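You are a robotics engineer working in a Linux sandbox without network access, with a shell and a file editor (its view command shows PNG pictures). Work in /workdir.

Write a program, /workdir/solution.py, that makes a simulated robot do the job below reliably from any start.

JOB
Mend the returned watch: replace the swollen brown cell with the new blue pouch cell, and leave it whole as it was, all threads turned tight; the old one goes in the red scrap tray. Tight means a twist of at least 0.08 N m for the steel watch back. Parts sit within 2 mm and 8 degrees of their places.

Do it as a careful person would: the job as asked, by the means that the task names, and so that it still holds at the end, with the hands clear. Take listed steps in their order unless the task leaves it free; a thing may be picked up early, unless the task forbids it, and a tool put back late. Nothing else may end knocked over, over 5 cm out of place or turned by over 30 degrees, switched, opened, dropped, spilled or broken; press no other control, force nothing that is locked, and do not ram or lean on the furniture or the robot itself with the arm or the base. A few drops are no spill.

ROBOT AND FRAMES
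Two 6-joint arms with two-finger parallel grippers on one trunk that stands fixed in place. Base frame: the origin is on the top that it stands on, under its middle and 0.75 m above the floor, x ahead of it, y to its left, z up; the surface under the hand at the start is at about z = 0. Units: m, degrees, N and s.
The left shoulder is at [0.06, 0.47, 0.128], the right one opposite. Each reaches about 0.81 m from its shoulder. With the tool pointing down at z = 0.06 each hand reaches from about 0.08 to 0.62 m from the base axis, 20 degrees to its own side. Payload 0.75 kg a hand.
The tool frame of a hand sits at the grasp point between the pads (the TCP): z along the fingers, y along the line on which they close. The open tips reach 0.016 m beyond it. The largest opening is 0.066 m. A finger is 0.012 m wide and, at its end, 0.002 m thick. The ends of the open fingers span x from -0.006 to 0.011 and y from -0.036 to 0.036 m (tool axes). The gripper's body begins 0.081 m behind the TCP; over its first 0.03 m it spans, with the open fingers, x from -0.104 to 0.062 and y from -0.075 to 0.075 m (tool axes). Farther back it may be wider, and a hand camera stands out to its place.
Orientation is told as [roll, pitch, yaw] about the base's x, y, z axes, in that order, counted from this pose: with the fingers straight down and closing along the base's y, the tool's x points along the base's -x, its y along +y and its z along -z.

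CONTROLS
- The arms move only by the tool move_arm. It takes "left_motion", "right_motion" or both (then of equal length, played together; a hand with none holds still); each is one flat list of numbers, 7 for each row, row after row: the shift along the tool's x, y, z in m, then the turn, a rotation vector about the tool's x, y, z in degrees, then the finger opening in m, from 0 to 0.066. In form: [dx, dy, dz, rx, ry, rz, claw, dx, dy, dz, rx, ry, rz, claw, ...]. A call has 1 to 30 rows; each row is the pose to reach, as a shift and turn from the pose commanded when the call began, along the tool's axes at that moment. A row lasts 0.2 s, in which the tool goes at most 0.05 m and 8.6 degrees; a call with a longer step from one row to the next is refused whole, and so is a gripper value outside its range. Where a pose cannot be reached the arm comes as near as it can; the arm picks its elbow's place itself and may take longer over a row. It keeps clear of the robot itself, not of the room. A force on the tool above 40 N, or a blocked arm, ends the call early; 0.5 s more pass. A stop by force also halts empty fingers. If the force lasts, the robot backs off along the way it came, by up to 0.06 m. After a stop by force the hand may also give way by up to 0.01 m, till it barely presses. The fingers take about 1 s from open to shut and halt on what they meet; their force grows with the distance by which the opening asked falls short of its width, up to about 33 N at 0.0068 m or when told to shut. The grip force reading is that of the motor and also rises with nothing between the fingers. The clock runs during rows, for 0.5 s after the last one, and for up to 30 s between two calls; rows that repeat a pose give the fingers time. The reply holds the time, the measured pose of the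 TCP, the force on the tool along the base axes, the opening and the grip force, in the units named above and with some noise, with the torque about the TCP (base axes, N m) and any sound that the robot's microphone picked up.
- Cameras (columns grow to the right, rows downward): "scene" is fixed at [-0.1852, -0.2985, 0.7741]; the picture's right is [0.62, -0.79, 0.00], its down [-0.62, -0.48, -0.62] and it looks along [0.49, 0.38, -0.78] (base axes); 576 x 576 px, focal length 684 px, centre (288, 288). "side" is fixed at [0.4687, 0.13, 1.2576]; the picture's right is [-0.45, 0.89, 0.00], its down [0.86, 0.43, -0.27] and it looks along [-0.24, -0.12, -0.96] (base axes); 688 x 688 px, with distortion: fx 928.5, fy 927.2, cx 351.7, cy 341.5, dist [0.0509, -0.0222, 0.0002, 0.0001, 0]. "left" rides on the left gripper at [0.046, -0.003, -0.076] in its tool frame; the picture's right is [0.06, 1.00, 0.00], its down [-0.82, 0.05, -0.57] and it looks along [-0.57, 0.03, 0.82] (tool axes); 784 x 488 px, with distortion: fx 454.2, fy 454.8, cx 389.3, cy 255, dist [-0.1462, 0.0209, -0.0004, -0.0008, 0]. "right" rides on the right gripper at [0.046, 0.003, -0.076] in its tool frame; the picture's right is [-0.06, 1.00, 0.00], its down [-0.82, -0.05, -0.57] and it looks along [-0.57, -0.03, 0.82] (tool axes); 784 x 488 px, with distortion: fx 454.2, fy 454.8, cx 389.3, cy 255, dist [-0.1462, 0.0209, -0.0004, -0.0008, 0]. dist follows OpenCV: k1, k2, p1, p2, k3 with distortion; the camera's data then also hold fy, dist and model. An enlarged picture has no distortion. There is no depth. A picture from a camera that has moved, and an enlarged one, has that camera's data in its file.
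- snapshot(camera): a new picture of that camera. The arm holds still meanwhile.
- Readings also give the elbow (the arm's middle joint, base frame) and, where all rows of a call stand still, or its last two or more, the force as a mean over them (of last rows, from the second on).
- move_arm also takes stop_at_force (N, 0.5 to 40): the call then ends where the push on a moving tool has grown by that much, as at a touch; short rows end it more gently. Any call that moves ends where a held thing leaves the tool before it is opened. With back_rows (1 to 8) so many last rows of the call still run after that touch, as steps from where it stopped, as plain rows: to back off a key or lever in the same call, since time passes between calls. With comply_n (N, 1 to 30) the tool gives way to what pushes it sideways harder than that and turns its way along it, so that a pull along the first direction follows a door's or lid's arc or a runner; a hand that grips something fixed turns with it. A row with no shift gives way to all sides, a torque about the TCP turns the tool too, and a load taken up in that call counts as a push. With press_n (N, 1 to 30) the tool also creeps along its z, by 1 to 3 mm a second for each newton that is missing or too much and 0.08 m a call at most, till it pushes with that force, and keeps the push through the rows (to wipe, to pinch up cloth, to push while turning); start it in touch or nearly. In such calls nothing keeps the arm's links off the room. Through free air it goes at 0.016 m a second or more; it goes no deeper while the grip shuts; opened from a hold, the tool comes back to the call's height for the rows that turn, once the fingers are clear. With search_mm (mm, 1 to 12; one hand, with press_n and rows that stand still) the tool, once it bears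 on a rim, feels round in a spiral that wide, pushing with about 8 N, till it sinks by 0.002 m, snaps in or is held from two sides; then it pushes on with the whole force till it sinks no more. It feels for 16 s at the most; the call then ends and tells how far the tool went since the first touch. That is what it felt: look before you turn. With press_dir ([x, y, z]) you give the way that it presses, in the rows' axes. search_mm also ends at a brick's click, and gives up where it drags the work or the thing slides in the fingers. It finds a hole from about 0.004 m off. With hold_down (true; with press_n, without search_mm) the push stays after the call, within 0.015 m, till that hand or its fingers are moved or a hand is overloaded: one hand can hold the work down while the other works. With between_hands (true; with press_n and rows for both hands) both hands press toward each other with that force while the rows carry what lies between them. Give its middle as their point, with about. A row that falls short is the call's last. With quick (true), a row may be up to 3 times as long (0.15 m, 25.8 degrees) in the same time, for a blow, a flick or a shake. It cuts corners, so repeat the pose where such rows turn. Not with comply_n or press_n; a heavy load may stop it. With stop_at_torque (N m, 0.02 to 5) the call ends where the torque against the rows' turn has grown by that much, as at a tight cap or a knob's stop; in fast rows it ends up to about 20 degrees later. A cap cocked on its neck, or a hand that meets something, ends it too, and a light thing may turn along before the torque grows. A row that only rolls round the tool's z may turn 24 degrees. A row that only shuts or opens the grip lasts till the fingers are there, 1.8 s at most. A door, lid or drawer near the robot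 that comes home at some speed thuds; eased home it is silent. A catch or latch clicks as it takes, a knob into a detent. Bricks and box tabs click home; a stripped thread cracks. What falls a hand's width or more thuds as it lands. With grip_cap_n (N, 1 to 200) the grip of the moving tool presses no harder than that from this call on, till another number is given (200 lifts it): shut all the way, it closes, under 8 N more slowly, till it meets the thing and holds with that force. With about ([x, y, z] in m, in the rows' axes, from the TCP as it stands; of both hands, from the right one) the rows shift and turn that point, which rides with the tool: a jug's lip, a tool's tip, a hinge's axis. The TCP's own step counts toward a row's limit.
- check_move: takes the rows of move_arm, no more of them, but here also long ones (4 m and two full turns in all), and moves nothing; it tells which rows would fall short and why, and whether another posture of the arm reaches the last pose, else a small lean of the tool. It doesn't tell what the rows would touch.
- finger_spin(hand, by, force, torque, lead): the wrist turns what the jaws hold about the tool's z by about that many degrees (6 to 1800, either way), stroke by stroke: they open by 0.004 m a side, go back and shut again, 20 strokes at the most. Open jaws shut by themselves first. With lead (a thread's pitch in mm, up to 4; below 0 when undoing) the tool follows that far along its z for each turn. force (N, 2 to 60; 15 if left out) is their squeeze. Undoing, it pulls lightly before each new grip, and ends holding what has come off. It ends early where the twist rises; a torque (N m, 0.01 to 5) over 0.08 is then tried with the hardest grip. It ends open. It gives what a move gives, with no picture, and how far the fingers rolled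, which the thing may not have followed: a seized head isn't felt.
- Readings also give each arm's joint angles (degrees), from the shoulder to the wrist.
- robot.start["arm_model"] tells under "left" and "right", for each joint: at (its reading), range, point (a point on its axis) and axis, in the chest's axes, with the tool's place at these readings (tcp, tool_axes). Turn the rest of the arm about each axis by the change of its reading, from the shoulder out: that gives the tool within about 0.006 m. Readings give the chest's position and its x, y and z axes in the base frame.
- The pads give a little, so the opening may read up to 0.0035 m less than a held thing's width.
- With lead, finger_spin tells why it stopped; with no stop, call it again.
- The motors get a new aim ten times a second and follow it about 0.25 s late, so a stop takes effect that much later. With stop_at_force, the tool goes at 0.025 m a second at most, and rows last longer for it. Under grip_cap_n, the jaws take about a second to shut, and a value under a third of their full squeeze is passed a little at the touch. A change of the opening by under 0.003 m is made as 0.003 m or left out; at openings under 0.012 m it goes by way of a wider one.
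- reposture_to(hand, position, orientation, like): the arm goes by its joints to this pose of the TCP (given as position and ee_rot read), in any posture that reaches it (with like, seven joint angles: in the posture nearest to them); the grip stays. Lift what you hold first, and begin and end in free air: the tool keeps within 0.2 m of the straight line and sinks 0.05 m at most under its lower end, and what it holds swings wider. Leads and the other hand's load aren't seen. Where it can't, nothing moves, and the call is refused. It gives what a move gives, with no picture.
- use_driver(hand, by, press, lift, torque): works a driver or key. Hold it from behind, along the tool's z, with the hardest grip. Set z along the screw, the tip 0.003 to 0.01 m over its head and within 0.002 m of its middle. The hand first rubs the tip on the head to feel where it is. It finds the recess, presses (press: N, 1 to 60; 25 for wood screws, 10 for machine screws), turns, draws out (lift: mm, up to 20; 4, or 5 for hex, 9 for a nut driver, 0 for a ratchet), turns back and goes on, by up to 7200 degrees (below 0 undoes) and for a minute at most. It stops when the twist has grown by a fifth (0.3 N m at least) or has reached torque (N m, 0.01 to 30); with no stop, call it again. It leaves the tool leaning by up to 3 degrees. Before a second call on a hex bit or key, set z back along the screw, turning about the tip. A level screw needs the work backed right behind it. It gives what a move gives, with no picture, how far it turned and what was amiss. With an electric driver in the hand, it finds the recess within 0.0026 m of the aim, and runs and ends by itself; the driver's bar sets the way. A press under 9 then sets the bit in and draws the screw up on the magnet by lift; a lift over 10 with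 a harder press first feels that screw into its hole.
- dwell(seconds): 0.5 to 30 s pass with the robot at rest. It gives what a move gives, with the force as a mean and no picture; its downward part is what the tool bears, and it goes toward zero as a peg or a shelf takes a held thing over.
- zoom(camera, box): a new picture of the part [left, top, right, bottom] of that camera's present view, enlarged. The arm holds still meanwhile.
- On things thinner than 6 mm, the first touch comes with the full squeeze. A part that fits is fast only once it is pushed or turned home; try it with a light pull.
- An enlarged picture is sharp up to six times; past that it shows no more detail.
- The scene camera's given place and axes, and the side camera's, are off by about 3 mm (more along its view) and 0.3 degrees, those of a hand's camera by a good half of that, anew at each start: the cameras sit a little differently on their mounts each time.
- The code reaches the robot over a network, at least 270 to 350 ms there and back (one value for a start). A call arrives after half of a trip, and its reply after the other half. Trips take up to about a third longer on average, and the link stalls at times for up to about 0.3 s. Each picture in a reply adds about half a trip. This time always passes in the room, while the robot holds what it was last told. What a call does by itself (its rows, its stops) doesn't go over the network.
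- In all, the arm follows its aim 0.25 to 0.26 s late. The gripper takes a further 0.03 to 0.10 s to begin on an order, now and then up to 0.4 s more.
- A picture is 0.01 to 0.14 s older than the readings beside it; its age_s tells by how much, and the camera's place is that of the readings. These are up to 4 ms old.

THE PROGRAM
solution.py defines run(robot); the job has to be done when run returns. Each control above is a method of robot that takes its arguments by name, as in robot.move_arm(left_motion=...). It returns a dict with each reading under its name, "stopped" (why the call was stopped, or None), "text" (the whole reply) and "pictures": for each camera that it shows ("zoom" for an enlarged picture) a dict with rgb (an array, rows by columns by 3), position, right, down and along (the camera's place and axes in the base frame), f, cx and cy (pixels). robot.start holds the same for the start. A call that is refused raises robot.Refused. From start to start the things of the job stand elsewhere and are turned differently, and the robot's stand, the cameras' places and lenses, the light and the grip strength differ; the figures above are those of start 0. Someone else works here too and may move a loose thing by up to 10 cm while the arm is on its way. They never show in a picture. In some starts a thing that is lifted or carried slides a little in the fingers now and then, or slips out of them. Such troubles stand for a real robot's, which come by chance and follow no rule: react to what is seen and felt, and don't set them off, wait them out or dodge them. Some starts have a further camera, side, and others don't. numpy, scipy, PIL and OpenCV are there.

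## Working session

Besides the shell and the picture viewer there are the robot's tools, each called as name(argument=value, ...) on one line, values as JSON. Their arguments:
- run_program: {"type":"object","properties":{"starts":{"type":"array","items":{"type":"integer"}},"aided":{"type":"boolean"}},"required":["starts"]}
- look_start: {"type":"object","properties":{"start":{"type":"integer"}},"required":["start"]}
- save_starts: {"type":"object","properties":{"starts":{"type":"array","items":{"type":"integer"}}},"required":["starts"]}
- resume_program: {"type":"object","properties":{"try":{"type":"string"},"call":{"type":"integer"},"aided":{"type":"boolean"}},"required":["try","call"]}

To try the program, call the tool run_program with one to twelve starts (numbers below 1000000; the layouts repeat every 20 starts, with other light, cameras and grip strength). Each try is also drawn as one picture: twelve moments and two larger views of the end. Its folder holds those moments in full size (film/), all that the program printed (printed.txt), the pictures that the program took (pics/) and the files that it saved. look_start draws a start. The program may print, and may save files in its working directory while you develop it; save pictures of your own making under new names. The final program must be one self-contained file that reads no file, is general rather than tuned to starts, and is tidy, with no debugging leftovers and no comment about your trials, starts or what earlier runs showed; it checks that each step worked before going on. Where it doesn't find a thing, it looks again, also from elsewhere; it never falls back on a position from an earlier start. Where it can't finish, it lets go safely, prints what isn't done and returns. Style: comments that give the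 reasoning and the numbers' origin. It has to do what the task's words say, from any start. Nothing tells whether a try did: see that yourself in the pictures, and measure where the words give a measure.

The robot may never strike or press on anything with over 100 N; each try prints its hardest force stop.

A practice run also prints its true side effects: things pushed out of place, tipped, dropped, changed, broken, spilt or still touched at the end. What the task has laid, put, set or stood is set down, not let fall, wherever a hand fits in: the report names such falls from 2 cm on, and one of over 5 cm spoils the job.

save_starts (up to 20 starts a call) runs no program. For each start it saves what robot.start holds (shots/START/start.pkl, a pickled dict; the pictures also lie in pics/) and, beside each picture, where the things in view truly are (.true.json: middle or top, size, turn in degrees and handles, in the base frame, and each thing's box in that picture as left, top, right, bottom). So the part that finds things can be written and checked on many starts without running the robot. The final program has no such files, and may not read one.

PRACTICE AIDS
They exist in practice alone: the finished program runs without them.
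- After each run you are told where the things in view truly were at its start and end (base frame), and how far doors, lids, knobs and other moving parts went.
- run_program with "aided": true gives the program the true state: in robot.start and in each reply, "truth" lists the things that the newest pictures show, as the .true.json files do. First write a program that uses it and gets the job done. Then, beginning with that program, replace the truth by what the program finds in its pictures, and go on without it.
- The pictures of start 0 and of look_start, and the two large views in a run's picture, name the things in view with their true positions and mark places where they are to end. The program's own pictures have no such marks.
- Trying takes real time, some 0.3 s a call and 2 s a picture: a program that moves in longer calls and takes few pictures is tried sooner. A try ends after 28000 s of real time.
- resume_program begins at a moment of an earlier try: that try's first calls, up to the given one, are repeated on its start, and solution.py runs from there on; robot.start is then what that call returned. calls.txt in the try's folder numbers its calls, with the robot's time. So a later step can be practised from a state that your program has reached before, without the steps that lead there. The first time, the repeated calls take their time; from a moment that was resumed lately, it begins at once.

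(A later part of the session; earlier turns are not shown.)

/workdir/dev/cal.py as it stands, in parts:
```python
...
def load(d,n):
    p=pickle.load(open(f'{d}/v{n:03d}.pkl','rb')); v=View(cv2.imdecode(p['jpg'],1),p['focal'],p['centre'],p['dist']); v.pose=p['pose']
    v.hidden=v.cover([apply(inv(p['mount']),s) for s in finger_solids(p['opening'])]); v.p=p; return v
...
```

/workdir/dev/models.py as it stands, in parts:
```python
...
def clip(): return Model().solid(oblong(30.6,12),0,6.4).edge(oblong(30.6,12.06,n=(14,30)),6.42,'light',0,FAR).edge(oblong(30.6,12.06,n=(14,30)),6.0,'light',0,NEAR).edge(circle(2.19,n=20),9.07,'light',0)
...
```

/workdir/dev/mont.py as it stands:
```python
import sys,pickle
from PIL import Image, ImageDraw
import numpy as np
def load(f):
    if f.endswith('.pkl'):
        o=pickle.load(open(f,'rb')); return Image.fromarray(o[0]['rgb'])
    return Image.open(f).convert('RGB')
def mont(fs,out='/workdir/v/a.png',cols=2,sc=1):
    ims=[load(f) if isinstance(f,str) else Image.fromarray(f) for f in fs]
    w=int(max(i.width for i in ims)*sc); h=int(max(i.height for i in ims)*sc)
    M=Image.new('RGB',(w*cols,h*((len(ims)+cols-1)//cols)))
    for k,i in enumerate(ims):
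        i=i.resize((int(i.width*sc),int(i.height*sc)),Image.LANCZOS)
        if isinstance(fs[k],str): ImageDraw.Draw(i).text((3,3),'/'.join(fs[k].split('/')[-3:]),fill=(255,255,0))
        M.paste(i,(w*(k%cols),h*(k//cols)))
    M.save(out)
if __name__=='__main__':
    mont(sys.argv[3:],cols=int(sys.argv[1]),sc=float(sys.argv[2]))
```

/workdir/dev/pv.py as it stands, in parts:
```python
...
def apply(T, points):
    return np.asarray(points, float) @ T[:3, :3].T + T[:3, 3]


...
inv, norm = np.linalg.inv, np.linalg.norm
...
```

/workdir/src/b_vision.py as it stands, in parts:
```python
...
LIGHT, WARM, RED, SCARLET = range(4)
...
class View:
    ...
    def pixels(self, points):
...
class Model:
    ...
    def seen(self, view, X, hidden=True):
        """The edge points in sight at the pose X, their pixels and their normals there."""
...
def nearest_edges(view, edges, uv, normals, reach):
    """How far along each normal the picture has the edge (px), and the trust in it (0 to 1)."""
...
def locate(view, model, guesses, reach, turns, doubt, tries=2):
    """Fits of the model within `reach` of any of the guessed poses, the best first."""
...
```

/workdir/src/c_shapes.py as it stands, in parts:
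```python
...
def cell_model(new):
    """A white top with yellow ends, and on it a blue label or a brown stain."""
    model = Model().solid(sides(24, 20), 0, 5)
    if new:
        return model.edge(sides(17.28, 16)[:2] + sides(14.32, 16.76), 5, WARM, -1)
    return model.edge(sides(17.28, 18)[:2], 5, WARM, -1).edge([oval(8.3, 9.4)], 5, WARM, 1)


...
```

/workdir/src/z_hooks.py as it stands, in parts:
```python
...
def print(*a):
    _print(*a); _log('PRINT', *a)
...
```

run_program(starts=[204,206,208,209,210,211,212,213,215,216,218,219])

```text
start 204: the program ran to its end; ended at 468 s after 262 calls; force stops 0; side effects: none; picture: runs/027_start204/film.png
truly, at the start (base frame, m): blue pouch cell middle [0.098, -0.159, 0.015], turned -63.0 degrees; round watch case middle [0.17, 0.03, 0.019], turned -90.0 degrees; steel watch back middle [0.17, 0.03, 0.026], turned -90.0 degrees; red scrap tray top [0.096, 0.169, 0.004], turned -104.0 degrees; repair leaflet middle [0.425, 0.112, 0.133], turned -71.0 degrees; small blue parts rest middle [0.143, -0.199, 0.006], turned -63.0 degrees; red scrap tray middle [0.096, 0.169, 0.013], turned -104.0 degrees
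truly, at the end (base frame, m): blue pouch cell middle [0.098, -0.159, 0.015], turned -63.0 degrees; copper charging coil middle [0.139, -0.144, 0.013], turned -63.0 degrees; round watch case middle [0.17, 0.03, 0.019], turned -90.0 degrees; white cell clip middle [0.185, -0.234, 0.011], turned -153.0 degrees; steel watch back middle [0.143, -0.199, 0.019], turned 175.0 degrees; swollen brown cell middle [0.096, 0.169, 0.007], turned -104.0 degrees; red scrap tray top [0.096, 0.169, 0.004], turned -104.0 degrees; small blue parts rest middle [0.143, -0.199, 0.006], turned -63.0 degrees; red scrap tray middle [0.096, 0.169, 0.013], turned -104.0 degrees; repair leaflet middle [0.425, 0.112, 0.133], turned -71.0 degrees
the parts rest is not where it was
Giving up: the parts rest is not to be seen.  Not done: put in the new cell; put back the clip; press the clip home; put back the coil; screw on the back; tighten the back.

start 206: the program ran to its end; ended at 834 s after 478 calls; force stops 0; side effects: none; picture: runs/027_start206/film.png
truly, at the start (base frame, m): blue pouch cell middle [0.175, -0.246, 0.015], turned -94.0 degrees; round watch case middle [0.17, -0.07, 0.019], turned -90.0 degrees; steel watch back middle [0.17, -0.07, 0.026], turned -90.0 degrees; red scrap tray top [0.139, 0.098, 0.004], turned -77.0 degrees; repair leaflet middle [0.427, -0.17, 0.133], turned -106.0 degrees; red scrap tray middle [0.139, 0.098, 0.013], turned -77.0 degrees; small blue parts rest middle [0.193, -0.303, 0.006], turned -94.0 degrees
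truly, at the end (base frame, m): blue pouch cell middle [0.17, -0.07, 0.024], turned -90.0 degrees; round watch case middle [0.17, -0.07, 0.019], turned -90.0 degrees; steel watch back middle [0.17, -0.07, 0.026], turned -47.0 degrees; swollen brown cell middle [0.139, 0.098, 0.007], turned 103.0 degrees; red scrap tray top [0.139, 0.098, 0.004], turned -77.0 degrees; red scrap tray middle [0.139, 0.098, 0.013], turned -77.0 degrees; small blue parts rest middle [0.193, -0.303, 0.006], turned -94.0 degrees; repair leaflet middle [0.427, -0.17, 0.133], turned -106.0 degrees
the back is tight at 0.23 N m
The watch is mended.

start 208: the program ran to its end; ended at 946 s after 551 calls; force stops 0; side effects: none; picture: runs/027_start208/film.png
truly, at the start (base frame, m): blue pouch cell middle [0.172, -0.149, 0.015], turned -82.0 degrees; round watch case middle [0.17, 0.03, 0.019], turned -90.0 degrees; steel watch back middle [0.17, 0.03, 0.026], turned -90.0 degrees; red scrap tray top [0.076, 0.24, 0.004], turned -111.0 degrees; repair leaflet middle [0.43, 0.034, 0.133], turned -101.0 degrees; small blue parts rest middle [0.201, -0.201, 0.006], turned -82.0 degrees; red scrap tray middle [0.076, 0.24, 0.013], turned -111.0 degrees
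truly, at the end (base frame, m): blue pouch cell middle [0.17, 0.03, 0.024], turned -90.0 degrees; round watch case middle [0.17, 0.03, 0.019], turned -90.0 degrees; steel watch back middle [0.17, 0.03, 0.026], turned -32.0 degrees; swollen brown cell middle [0.077, 0.241, 0.007], turned -111.0 degrees; red scrap tray top [0.076, 0.24, 0.004], turned -111.0 degrees; repair leaflet middle [0.43, 0.034, 0.133], turned -101.0 degrees; red scrap tray middle [0.076, 0.24, 0.013], turned -111.0 degrees; small blue parts rest middle [0.201, -0.201, 0.006], turned -82.0 degrees
the back is tight at 0.25 N m
The watch is mended.

start 209: the program ran to its end; ended at 1009 s after 569 calls; force stops 0; side effects: none; picture: runs/027_start209/film.png
truly, at the start (base frame, m): blue pouch cell middle [0.131, -0.117, 0.015], turned -100.0 degrees; round watch case middle [0.12, 0.03, 0.019], turned -90.0 degrees; steel watch back middle [0.12, 0.03, 0.026], turned -90.0 degrees; red scrap tray top [0.012, 0.196, 0.004], turned -61.0 degrees; repair leaflet middle [0.362, -0.002, 0.133], turned -77.0 degrees; small blue parts rest middle [0.143, -0.175, 0.006], turned -100.0 degrees; red scrap tray middle [0.012, 0.196, 0.013], turned -61.0 degrees
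truly, at the end (base frame, m): blue pouch cell middle [0.12, 0.03, 0.024], turned -90.0 degrees; round watch case middle [0.12, 0.03, 0.019], turned -90.0 degrees; steel watch back middle [0.12, 0.03, 0.026], turned -40.0 degrees; swollen brown cell middle [0.014, 0.195, 0.007], turned -150.0 degrees; red scrap tray top [0.012, 0.196, 0.004], turned -61.0 degrees; red scrap tray middle [0.012, 0.196, 0.013], turned -61.0 degrees; repair leaflet middle [0.362, -0.002, 0.133], turned -77.0 degrees; small blue parts rest middle [0.143, -0.175, 0.006], turned -100.0 degrees
put back the coil: the coil does not sit right
the back is tight at 0.28 N m
The watch is mended.

start 210: the program ran to its end; ended at 626 s after 366 calls; force stops 0; side effects: none; picture: runs/027_start210/film.png
truly, at the start (base frame, m): blue pouch cell middle [0.162, -0.18, 0.015], turned -91.0 degrees; round watch case middle [0.22, -0.02, 0.019], turned -90.0 degrees; steel watch back middle [0.22, -0.02, 0.026], turned -90.0 degrees; red scrap tray top [0.205, 0.206, 0.004], turned -107.0 degrees; repair leaflet middle [0.465, -0.043, 0.133], turned -109.0 degrees; small blue parts rest middle [0.184, -0.236, 0.006], turned -91.0 degrees; red scrap tray middle [0.205, 0.206, 0.013], turned -107.0 degrees
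truly, at the end (base frame, m): blue pouch cell middle [0.22, -0.02, 0.024], turned -90.0 degrees; copper charging coil middle [0.206, -0.187, 0.013], turned -91.0 degrees; round watch case middle [0.22, -0.02, 0.019], turned -90.0 degrees; white cell clip middle [0.232, -0.275, 0.009], turned 153.0 degrees; steel watch back middle [0.184, -0.236, 0.019], turned 146.0 degrees; swollen brown cell middle [0.204, 0.206, 0.007], turned -108.0 degrees; red scrap tray top [0.205, 0.206, 0.004], turned -107.0 degrees; small blue parts rest middle [0.184, -0.236, 0.006], turned -91.0 degrees; repair leaflet middle [0.465, -0.043, 0.133], turned -109.0 degrees; red scrap tray middle [0.205, 0.206, 0.013], turned -107.0 degrees
put the swollen cell in the tray: the fingers have missed the swollen cell
put back the clip: the clip has left the fingers
Giving up: the clip is not to be seen.  Not done: put back the clip; press the clip home; put back the coil; screw on the back; tighten the back.

start 211: the program ran to its end; ended at 679 s after 406 calls; force stops 0; side effects: none; picture: runs/027_start211/film.png
truly, at the start (base frame, m): blue pouch cell middle [0.087, -0.097, 0.015], turned -97.0 degrees; round watch case middle [0.22, -0.07, 0.019], turned -90.0 degrees; steel watch back middle [0.22, -0.07, 0.026], turned -90.0 degrees; red scrap tray top [0.131, 0.068, 0.004], turned -78.0 degrees; repair leaflet middle [0.429, -0.081, 0.133], turned -95.0 degrees; red scrap tray middle [0.131, 0.068, 0.013], turned -78.0 degrees; small blue parts rest middle [0.102, -0.155, 0.006], turned -97.0 degrees
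truly, at the end (base frame, m): blue pouch cell middle [0.22, -0.07, 0.024], turned -90.0 degrees; round watch case middle [0.22, -0.07, 0.019], turned -90.0 degrees; steel watch back middle [0.216, -0.072, 0.028], turned 125.0 degrees; swollen brown cell middle [0.132, 0.065, 0.007], turned -78.0 degrees; red scrap tray top [0.131, 0.068, 0.004], turned -78.0 degrees; small blue parts rest middle [0.102, -0.155, 0.006], turned -97.0 degrees; red scrap tray middle [0.131, 0.068, 0.013], turned -78.0 degrees; repair leaflet middle [0.429, -0.081, 0.133], turned -95.0 degrees
the watch is not where it was
screw on the back: the watch has been found again
the watch is not where it was
screw on the back: the watch has been found again
the watch is not where it was
screw on the back: the watch has been found again
the watch is not where it was
screw on the back: the watch has been found again
the watch is not where it was
screw on the back: the watch has been found again
the watch is not where it was
screw on the back: the watch has been found again
Giving up: six tries have failed.  Not done: screw on the back; tighten the back.

start 212: the program ran to its end; ended at 881 s after 502 calls; force stops 0; side effects: none; picture: runs/027_start212/film.png
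truly, at the start (base frame, m): blue pouch cell middle [0.042, -0.208, 0.015], turned -79.0 degrees; round watch case middle [0.12, -0.02, 0.019], turned -90.0 degrees; steel watch back middle [0.12, -0.02, 0.026], turned -90.0 degrees; red scrap tray top [0.101, 0.179, 0.004], turned -122.0 degrees; repair leaflet middle [0.369, -0.017, 0.133], turned -103.0 degrees; red scrap tray middle [0.101, 0.179, 0.013], turned -122.0 degrees; small blue parts rest middle [0.074, -0.259, 0.006], turned -79.0 degrees
truly, at the end (base frame, m): round watch case middle [0.12, -0.02, 0.019], turned -90.0 degrees; steel watch back middle [0.12, -0.02, 0.026], turned -49.0 degrees; swollen brown cell middle [0.102, 0.178, 0.007], turned -122.0 degrees; red scrap tray top [0.101, 0.179, 0.004], turned -122.0 degrees; red scrap tray middle [0.101, 0.179, 0.013], turned -122.0 degrees; repair leaflet middle [0.369, -0.017, 0.133], turned -103.0 degrees; small blue parts rest middle [0.074, -0.259, 0.006], turned -79.0 degrees
the back is tight at 0.34 N m
The watch is mended.

start 213: the program ran to its end; ended at 562 s after 322 calls; force stops 0; side effects: none; picture: runs/027_start213/film.png
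truly, at the start (base frame, m): blue pouch cell middle [0.175, -0.208, 0.015], turned -121.0 degrees; round watch case middle [0.17, -0.02, 0.019], turned -90.0 degrees; steel watch back middle [0.17, -0.02, 0.026], turned -90.0 degrees; red scrap tray top [0.193, 0.165, 0.004], turned -67.0 degrees; repair leaflet middle [0.386, 0.085, 0.133], turned -89.0 degrees; red scrap tray middle [0.193, 0.165, 0.013], turned -67.0 degrees; small blue parts rest middle [0.166, -0.268, 0.006], turned -121.0 degrees
truly, at the end (base frame, m): blue pouch cell middle [0.175, -0.208, 0.015], turned -121.0 degrees; copper charging coil middle [0.209, -0.236, 0.013], turned -122.0 degrees; round watch case middle [0.17, -0.02, 0.019], turned -90.0 degrees; white cell clip middle [0.121, -0.3, 0.011], turned -31.0 degrees; steel watch back middle [0.165, -0.268, 0.019], turned 117.0 degrees; swollen brown cell middle [0.192, 0.163, 0.007], turned -158.0 degrees; red scrap tray top [0.193, 0.165, 0.004], turned -67.0 degrees; small blue parts rest middle [0.166, -0.268, 0.006], turned -121.0 degrees; repair leaflet middle [0.386, 0.085, 0.133], turned -89.0 degrees; red scrap tray middle [0.193, 0.165, 0.013], turned -67.0 degrees
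put in the new cell: the new cell is not where it should be
put in the new cell: the new cell is not where it should be
put in the new cell: the new cell is not where it should be
Giving up: the new cell is not to be seen.  Not done: put in the new cell; put back the clip; press the clip home; put back the coil; screw on the back; tighten the back.

start 215: the program ran to its end; ended at 867 s after 486 calls; force stops 0; side effects: none; picture: runs/027_start215/film.png
truly, at the start (base frame, m): blue pouch cell middle [0.144, -0.12, 0.015], turned -87.0 degrees; round watch case middle [0.27, -0.02, 0.019], turned -90.0 degrees; steel watch back middle [0.27, -0.02, 0.026], turned -90.0 degrees; red scrap tray top [0.151, 0.136, 0.004], turned -107.0 degrees; repair leaflet middle [0.496, -0.115, 0.133], turned -95.0 degrees; small blue parts rest middle [0.169, -0.175, 0.006], turned -87.0 degrees; red scrap tray middle [0.151, 0.136, 0.013], turned -107.0 degrees
truly, at the end (base frame, m): blue pouch cell middle [0.27, -0.02, 0.024], turned -90.0 degrees; round watch case middle [0.27, -0.02, 0.019], turned -90.0 degrees; steel watch back middle [0.27, -0.02, 0.026], turned -32.0 degrees; swollen brown cell middle [0.152, 0.136, 0.007], turned -108.0 degrees; red scrap tray top [0.151, 0.136, 0.004], turned -107.0 degrees; small blue parts rest middle [0.169, -0.175, 0.006], turned -87.0 degrees; red scrap tray middle [0.151, 0.136, 0.013], turned -107.0 degrees; repair leaflet middle [0.496, -0.115, 0.133], turned -95.0 degrees
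the back is tight at 0.32 N m
The watch is mended.

start 216: the program ran to its end; ended at 876 s after 508 calls; force stops 0; side effects: none; picture: runs/027_start216/film.png
truly, at the start (base frame, m): blue pouch cell middle [0.156, -0.131, 0.015], turned -125.0 degrees; round watch case middle [0.17, 0.03, 0.019], turned -90.0 degrees; steel watch back middle [0.17, 0.03, 0.026], turned -90.0 degrees; red scrap tray top [0.074, 0.167, 0.004], turned -114.0 degrees; repair leaflet middle [0.425, -0.051, 0.133], turned -94.0 degrees; small blue parts rest middle [0.143, -0.19, 0.006], turned -125.0 degrees; red scrap tray middle [0.074, 0.167, 0.013], turned -114.0 degrees
truly, at the end (base frame, m): blue pouch cell middle [0.17, 0.03, 0.024], turned -90.0 degrees; round watch case middle [0.17, 0.03, 0.019], turned -90.0 degrees; steel watch back middle [0.17, 0.03, 0.026], turned -54.0 degrees; swollen brown cell middle [0.076, 0.166, 0.007], turned -114.0 degrees; red scrap tray top [0.074, 0.167, 0.004], turned -114.0 degrees; red scrap tray middle [0.074, 0.167, 0.013], turned -114.0 degrees; repair leaflet middle [0.425, -0.051, 0.133], turned -94.0 degrees; small blue parts rest middle [0.142, -0.19, 0.006], turned -125.0 degrees
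the back is tight at 0.41 N m
The watch is mended.

start 218: the program ran to its end; ended at 840 s after 467 calls; force stops 0; side effects: none; picture: runs/027_start218/film.png
truly, at the start (base frame, m): blue pouch cell middle [0.153, -0.13, 0.015], turned -56.0 degrees; round watch case middle [0.27, 0.03, 0.019], turned -90.0 degrees; steel watch back middle [0.27, 0.03, 0.026], turned -90.0 degrees; red scrap tray top [0.201, 0.216, 0.004], turned -102.0 degrees; repair leaflet middle [0.496, -0.083, 0.133], turned -78.0 degrees; red scrap tray middle [0.201, 0.216, 0.013], turned -102.0 degrees; small blue parts rest middle [0.202, -0.164, 0.006], turned -56.0 degrees
truly, at the end (base frame, m): blue pouch cell middle [0.27, 0.03, 0.024], turned -90.0 degrees; round watch case middle [0.27, 0.03, 0.019], turned -90.0 degrees; steel watch back middle [0.27, 0.03, 0.026], turned -49.0 degrees; swollen brown cell middle [0.201, 0.216, 0.007], turned -101.0 degrees; red scrap tray top [0.201, 0.216, 0.004], turned -102.0 degrees; red scrap tray middle [0.201, 0.216, 0.013], turned -102.0 degrees; small blue parts rest middle [0.202, -0.164, 0.006], turned -56.0 degrees; repair leaflet middle [0.496, -0.083, 0.133], turned -78.0 degrees
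the back is tight at 0.39 N m
The watch is mended.

start 219: the program ran to its end; ended at 905 s after 510 calls; force stops 0; side effects: none; picture: runs/027_start219/film.png
truly, at the start (base frame, m): blue pouch cell middle [0.219, -0.133, 0.015], turned -122.0 degrees; round watch case middle [0.27, -0.02, 0.019], turned -90.0 degrees; steel watch back middle [0.27, -0.02, 0.026], turned -90.0 degrees; red scrap tray top [0.166, 0.179, 0.004], turned -75.0 degrees; small blue parts rest middle [0.207, -0.192, 0.006], turned -122.0 degrees; repair leaflet middle [0.53, -0.015, 0.133], turned -75.0 degrees; red scrap tray middle [0.166, 0.179, 0.013], turned -75.0 degrees
truly, at the end (base frame, m): blue pouch cell middle [0.27, -0.02, 0.024], turned -90.0 degrees; round watch case middle [0.27, -0.02, 0.019], turned -90.0 degrees; white cell clip middle [0.27, -0.02, 0.026], turned -90.0 degrees; steel watch back middle [0.27, -0.02, 0.026], turned -46.0 degrees; swollen brown cell middle [0.164, 0.179, 0.007], turned -165.0 degrees; red scrap tray top [0.166, 0.179, 0.004], turned -75.0 degrees; small blue parts rest middle [0.207, -0.192, 0.006], turned -122.0 degrees; repair leaflet middle [0.53, -0.015, 0.133], turned -75.0 degrees; red scrap tray middle [0.166, 0.179, 0.013], turned -75.0 degrees
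the parts rest is not where it was
put in the new cell: the parts rest has been found again
the back is tight at 0.38 N m
The watch is mended.
```

```bash
cd /workdir && cat > dev/why.sh <<'E'
#!/bin/bash
# why.sh run_start before after [nth]: log around the nth PRINT
f=runs/$1/log.txt; n=$(grep -n PRINT $f | sed -n ${4:-1}p | cut -d: -f1); echo "== $1"
sed -n $((n-$2)),$((n+$3))p $f | sed 's/ sag .*//; s/ next .*//; s/  */ /g' | cut -c1-150
E
chmod +x dev/why.sh; dev/why.sh 027_start204 4 6; dev/why.sh 027_start219 3 6;  dev/why.sh 027_start213 6 3; dev/why.sh 027_start211 12 0; dev/why.sh 027_start210 6 0;  dev/why.sh 027_start210 4 0 2; dev/why.sh 027_start209 9 0; grep -h TEXT runs/027*/log.txt | cut -c16-90 | sed 's/[0-9]\+//g' | sort | uniq -c
```

```text
== 027_start204
 447.2 move r [ 98. -155. 215.] err [ 1.26 -0.74 -1.12] F [-0.9, -8.6, -5.3]
 453.2 move r [ 97. -154. 59.] err [-0.24 0.66 -1.4 ] F [1.8, 0.1, 5.3]
 455.7 grip (28,) w 27.7 f 0.1
 455.7 fit pic37 parts rest r70 share 0.46 n58 weak 0.00 off [ 2.12 -8.84 1.21 -0.01 -0.08 -0.06]
 455.7 PRINT the parts rest is not where it was
 455.7 FIND_SITE right parts rest real 413
 455.7 fit pic38 parts rest r100 share 0.32 n194 weak 0.00 off [-199.52 485.38 0.39 -0. -0.01 -104. ]
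 455.7 fit pic39 parts rest r100 share 0.35 n206 weak 0.00 off [-133.98 103.3 0.31 -0.01 -0.04 -62.7 ]
 455.7 PRINT Giving up: the parts rest is not to be seen. Not done: put in the new cell; put back the clip; press the clip home; put back the coil; sc
 462.2 grip (66.0,) w 65.8 f 0.1
 466.7 move r [ 96. -152. 137.] err [-0.2 0.7 0.58] F [-1.0, 2.2, -7.2]
== 027_start219
 468.2 move r [ 225. -139. 60.] err [-0.43 -2.14 -0.1 ] F [1.1, 3.5, 6.3]
 470.6 grip (28,) w 27.8 f 0.0
 470.6 fit pic37 parts rest r70 share 0.49 n51 weak 0.05 off [ -0.93 -11.72 0.36 -0. -0.08 -0.11]
 470.6 PRINT the parts rest is not where it was
 470.6 FIND_SITE right parts rest real 424
 470.6 fit pic38 parts rest r100 share 0.79 n467 weak 0.00 off [ -74.82 105.31 0.76 -0.06 -0.1 -122.35]
 470.6 fit pic39 parts rest r100 share 0.56 n339 weak 0.00 off [ -67.18 103.63 0.95 0.01 -0.05 -122.1 ]
 479.7 move r [ 225. -138. 135.] err [-0.1 0.4 -0.72] F [1.0, -1.1, -7.4]
 484.0 move r [ 191. -223. 136.] err [1.1 1.19 0.2 ] F [5.8, 10.4, 0.3]
 484.0 fit pic40 parts rest r50 share 0.97 n271 weak 0.56 off [-0.93 1.01 1.16 -0.33 -0.37 -3.52]
== 027_start213
 449.5 move r [ 180. -207. 61.] err [-0. 0.19 0.81] F [0.7, 1.6, 6.0]
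 451.7 grip (28,) w 27.7 f 0.0
 451.7 fit pic37 parts rest r70 share 1.00 n79 weak 1.00 off [ 0.36 0.87 -0.71 -0.08 -0.4 -0.32]
 454.4 go 1 err [ 0.38 -0.76 -0.33 -0.01 0.02 -0.07] tipz 26.7 F [-0.4, 1.1, 5.4]
 454.4 fit pic38 parts rest r5 share 1.00 n81 weak 1.00 off [ 0.4 0.19 0.31 -0.18 0.11 0.18]
 454.4 fit pic38 new cell r7 share 0.65 n65 weak 0.00 off [-0.38 0.07 -0.8 0.13 1.63 0.1 ]
 454.4 PRINT put in the new cell: the new cell is not where it should be
 454.4 FIND_PART new cell real 413
 456.7 move r [ 182. -208. 60.] err [ 0.6 0.4 -0.28] F [0.4, 1.5, -8.5]
 459.2 grip (66.0,) w 65.7 f 0.0
== 027_start211
 588.9 fit pic61 back r7 share 1.00 n67 weak 1.00 off [ 0. 0.02 -0.01 0.05 -0.04 0. ]
 588.9 look back in site [-0.49 -0.27 12.4 ] [-0.06 -0.34 90.12] 
 593.1 go 2 err [-0.26 0.68 0.42 -0.08 0.09 0.03] tipz 24.9 F [1.2, 3.1, 0.6]
 593.1 fit pic62 parts rest r5 share 0.99 n241 weak 0.96 off [ 0.23 0.05 0.12 -0.05 0.01 -0. ]
 593.1 fit pic62 back r7 share 1.00 n67 weak 1.00 off [-0.01 -0.03 0.04 -0.13 -0.02 -0. ]
 593.1 look back in site [-0.45 -0.28 12.44] [-0.15 -0.46 90.12] 
 597.2 go 2 err [-0.21 0.25 0.26 -0.1 -0.06 0.13] tipz 18.8 F [0.5, -4.8, -4.5]
 599.9 grip (0, 20) w 44.7 f 17.8
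 602.2 move r [ 107. -161. 50.] err [-0.2 0.3 0.6] F [-1.1, -2.0, -7.8]
 604.1 move r [ 107. -160. 60.] err [ 0.2 0.6 -0.4] F [-0.6, -1.2, -8.5]
 610.3 move r [222. -75. 59.] err [-1.83 0.75 -0.92] F [-6.0, -12.1, -1.5]
 610.3 fit pic63 watch r70 share 0.14 n11 weak 0.00 off [ 67.74 -62.85 6.42 0. -0.04 5.97]
 610.3 PRINT the watch is not where it was
== 027_start210
 387.2 fit pic34 watch r5 share 0.89 n197 weak 0.55 off [ 0.05 0.18 0.03 -0.01 0.03 -0.03]
 387.2 fit pic34 swollen cell r7 share 0.80 n65 weak 0.61 off [-0. -0.01 -0.02 0.42 -0.01 -0.07]
 387.2 look swollen cell in site [ 0.06 -0.01 21.51] [ 0.86 0.13 -0.25] 
 395.7 go 5 err [ 0.63 -2.08 4.21 -0.35 -0.16 -0.15] tipz 27.0 F [-3.6, 10.0, -2.3]
 399.4 grip (0, 8) w 0.0 f 17.7
 401.8 grip (28,) w 28.0 f 0.1
 401.8 PRINT put the swollen cell in the tray: the fingers have missed the swollen cell
== 027_start210
 557.2 move r [ 207. -286. 41.] err [ 0.1 -0.4 0.7] F [0.7, 2.6, -8.3]
 557.2 PUT right clip watch real 508
 559.1 move r [ 206. -287. 60.] err [-0.5 -0.6 0.19] F [1.0, 0.3, -8.9]
 561.5 TEXT stopped in row 6 (right hand): the held thing left the tool; the commanded pose is now the measured one
 561.5 PRINT put back the clip: the clip has left the fingers
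== 027_start209
 719.6 fit pic62 watch r5 share 0.90 n223 weak 0.50 off [ 0.57 0.16 -0.21 0.01 -0.05 -0.05]
 719.6 fit pic62 coil r7 share 0.87 n60 weak 0.77 off [-0.05 0.61 0.21 0.1 -0.37 0. ]
 719.6 look coil in site [-0.23 -0.23 32.51] [ 0.46 -0.38 0.07] in hand [-0.16 -0.1 1.09] [ -2.16 -1.11 -179.88]
 725.2 go 3 err [ 0.36 1.05 1.49 0.23 -0.06 -0.08] tipz 28.5 F [2.1, 7.4, 1.2]
 727.8 grip (36,) w 36.3 f 0.0
 729.9 move r [131. 18. 55.] err [-0.3 0.7 0.6] F [0.1, 0.8, -7.2]
 729.9 fit pic63 watch r5 share 0.88 n238 weak 0.50 off [-0.51 -0.21 -0.17 -0.05 0.08 0.11]
 729.9 fit pic63 coil r7 share 0.75 n74 weak 0.54 off [-0.42 0.33 -0.7 -2.36 -7.13 0. ]
 729.9 look coil in site [-1.55 0.65 28.89] [-2.31 -6.9 -0.08] 
 729.9 PRINT put back the coil: the coil does not sit right
     12 heard: pop
      9 heard: snap
      1 stopped in row  (right hand): the held thing left the tool; the commanded 
      8 stopped in row  (right hand): the torque grew by the amount asked; the co
```

```bash
cd /workdir && R=runs/027_start; python3 dev/mont.py 3 0.6 ${R}204/o037.jpg ${R}219/o037.jpg ${R}213/o038.jpg ${R}211/o063.jpg ${R}210/o034.jpg ${R}210/o0$(grep -A8 "FIND_PART clip" ${R}210/log.txt | grep -o "pic[0-9]*" | head -1 | cut -c4-).jpg; grep -h -B1 -A1 "heard" ${R}2{06,08,12}/log.txt | sed 's/ sag .*//; s/  */ /g' | cut -c1-110 | head -24
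```

```text
 310.6 go 1 err [-0.07 -0.09 0.19 0.04 -0.16 -0.17] tipz 24.7 F [0.1, 2.7, 5.0]
 313.1 TEXT heard: pop
 313.1 grip (0, 200) w 29.7 f 31.4
--
 521.8 look clip in site [ 0.13 0.05 28.2 ] [-0.33 0.09 0.28] in hand [-1.42 -0.08 -2.42] [ -0.47 0.05 -90.15]
 525.7 TEXT heard: snap
 527.2 go 3 err [-0.45 -0.24 -0.61 0.29 0.13 -0.12] tipz 24.8 F [-3.0, -5.9, -6.6]
--
 329.7 grip (0, 200) w 29.7 f 33.2
 331.9 TEXT heard: pop
 331.9 move r [172. 30. 54.] err [-0.2 -0.2 -1.2] F [-0.3, -0.3, -8.3]
--
 639.9 go 8 err [-0.15 -0.06 -0.28 -0.06 -0.01 -0.01] tipz 30.5 F [-0.7, 3.2, 3.6]
 642.0 TEXT heard: snap
 642.0 move r [172. 31. 44.] err [-0.05 0.44 9.02] F [1.0, 7.2, 19.2]
--
 302.9 grip (0, 200) w 29.8 f 27.2
 305.1 TEXT heard: pop
 305.1 move r [126. -17. 54.] err [ 0.3 0.5 -0.9] F [0.4, -0.1, -7.0]
--
 579.3 go 6 err [ 0.27 0.08 -0.02 0.06 -0.22 -0.07] tipz 30.6 F [0.0, -0.3, -1.2]
 581.3 TEXT heard: snap
 581.3 move r [125. -17. 44.] err [-0.53 0.88 9.28] F [-0.7, 3.8, 22.5]
```

View /workdir/v/a.png

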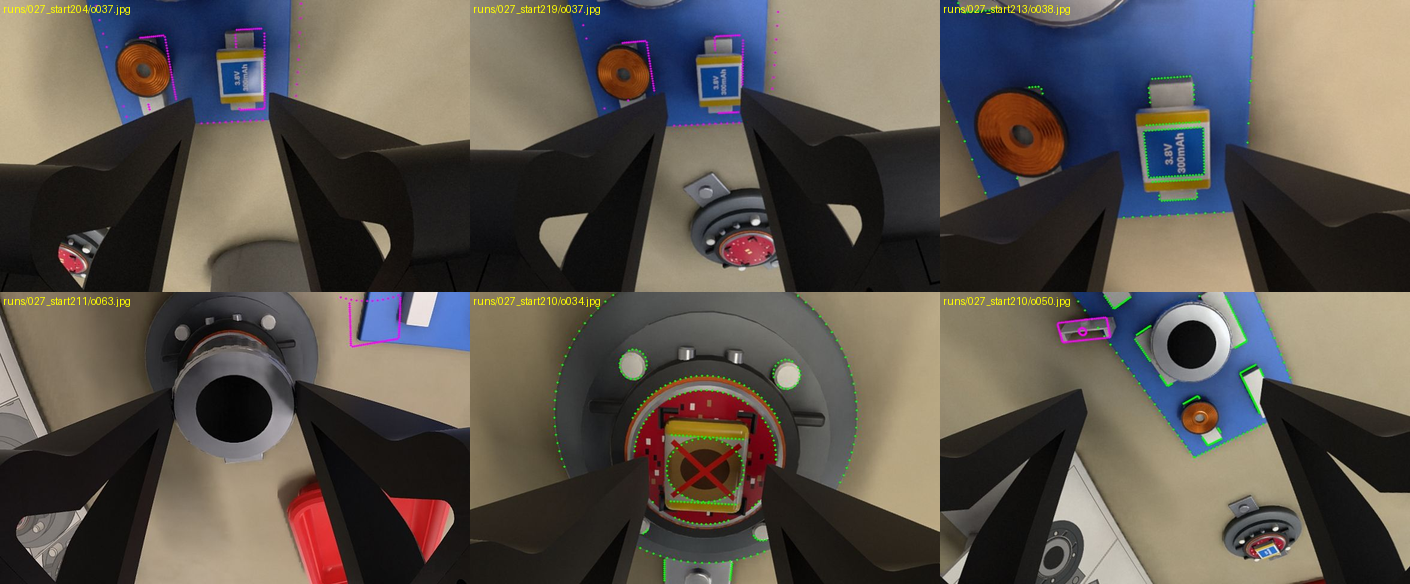

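```bash
cd /workdir/dev && cat > q1.py <<'E'
from cal import *
v=load('runs/027_start213',38); m=cell_model(True); X=inv(v.pose)@v.p['things']['new cell']
f=locate(v,m,[X],7,[-6,0,6],(3,3,3,4,4,6))[0]
e,uv,nr=m.seen(v,f.X); sh,tr=nearest_edges(v,e,uv,nr,8)
for g in np.unique(e['number']): s=e['number']==g; print(g,np.median(sh[s]).round(1),np.median(tr[s]).round(2))
c=v.pixels(apply(f.X,(0,0,5))).astype(int); cut=lambda a:cv2.resize(a[c[1]-90:c[1]+90,c[0]-90:c[0]+90],(450,450),interpolation=cv2.INTER_CUBIC)
cv2.imwrite('v/a.png',np.hstack([cut(v.rgb)[...,::-1],cv2.cvtColor(np.clip(cut(v.planes[WARM])*60+128,0,255).astype(np.uint8),cv2.COLOR_GRAY2BGR),cut(cv2.imread('runs/027_start213/o038.jpg'))]))
R=pickle.load(open('runs/027_start210/rec.pkl','rb')); prev=None
for r in R:
    if 384<r['t']<397:
        if prev is not None: print('%.1f'%r['t'],r['side'],'dq',r['q']-prev['q'],'lead-sag',r['lead']-r['fr'][:,0],'band',r['fr'][:3,1],'F',r['F'])
        prev=r
print(prev['q'])
E
python3 q1.py
```

```text
0 2.0 1.0
17 2.0 1.0
34 -0.0 1.0
52 -0.0 1.0
70 -0.0 1.0
85 -0.0 1.0
385.8 left dq [ 0.11 -0.08  0.71  0.09 -0.85  0.53] lead-sag [ 0.1   0.08  0.14  0.11 -0.13 -0.11] band [0.16 1.08 0.45] F [5.5, -12.7, 1.5]
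387.2 left dq [ 0.03 -0.01 -0.09 -0.17 -0.05 -0.02] lead-sag [-0.25  0.01 -0.52  0.18 -0.26 -0.38] band [0.16 1.09 0.45] F [-2.4, 5.3, -2.7]
389.6 left dq [-0.05  0.68 -0.8  -0.    0.13 -0.04] lead-sag [-0.22  1.4  -0.24  0.29  0.19 -0.53] band [0.16 1.09 0.46] F [-6.7, 16.2, -1.2]
391.5 left dq [-0.06  0.23  0.05  0.03  0.29 -0.45] lead-sag [-0.17  1.18  0.61  0.26 -0.1  -0.09] band [0.16 1.09 0.45] F [0.0, 1.6, 3.1]
392.9 left dq [-0.01 -0.02  0.06  0.11 -0.02  0.16] lead-sag [ 0.    0.02  0.7   0.16 -0.52  0.04] band [0.16 1.1  0.45] F [1.4, -4.8, 0.2]
394.3 left dq [-0.    0.04  0.32  0.07 -0.56  0.04] lead-sag [ 0.01 -0.04  0.42  0.08 -0.01 -0.29] band [0.16 1.1  0.46] F [4.6, -10.9, 2.0]
395.7 left dq [ 0.03 -0.06 -0.87 -0.06  0.72 -0.21] lead-sag [-0.02  0.06  0.29  0.03 -0.36 -0.08] band [0.16 1.1  0.45] F [-3.6, 10.0, -2.3]
396.7 left dq [-0.01  0.04 -0.11 -0.    0.07 -0.01] lead-sag [ 0.01 -0.04  0.11  0.   -0.07  0.01] band [0.16 1.1  0.43] F [-2.5, 4.4, -1.5]
[ 70.1   35.67  71.84   3.77  73.69 161.96]
```

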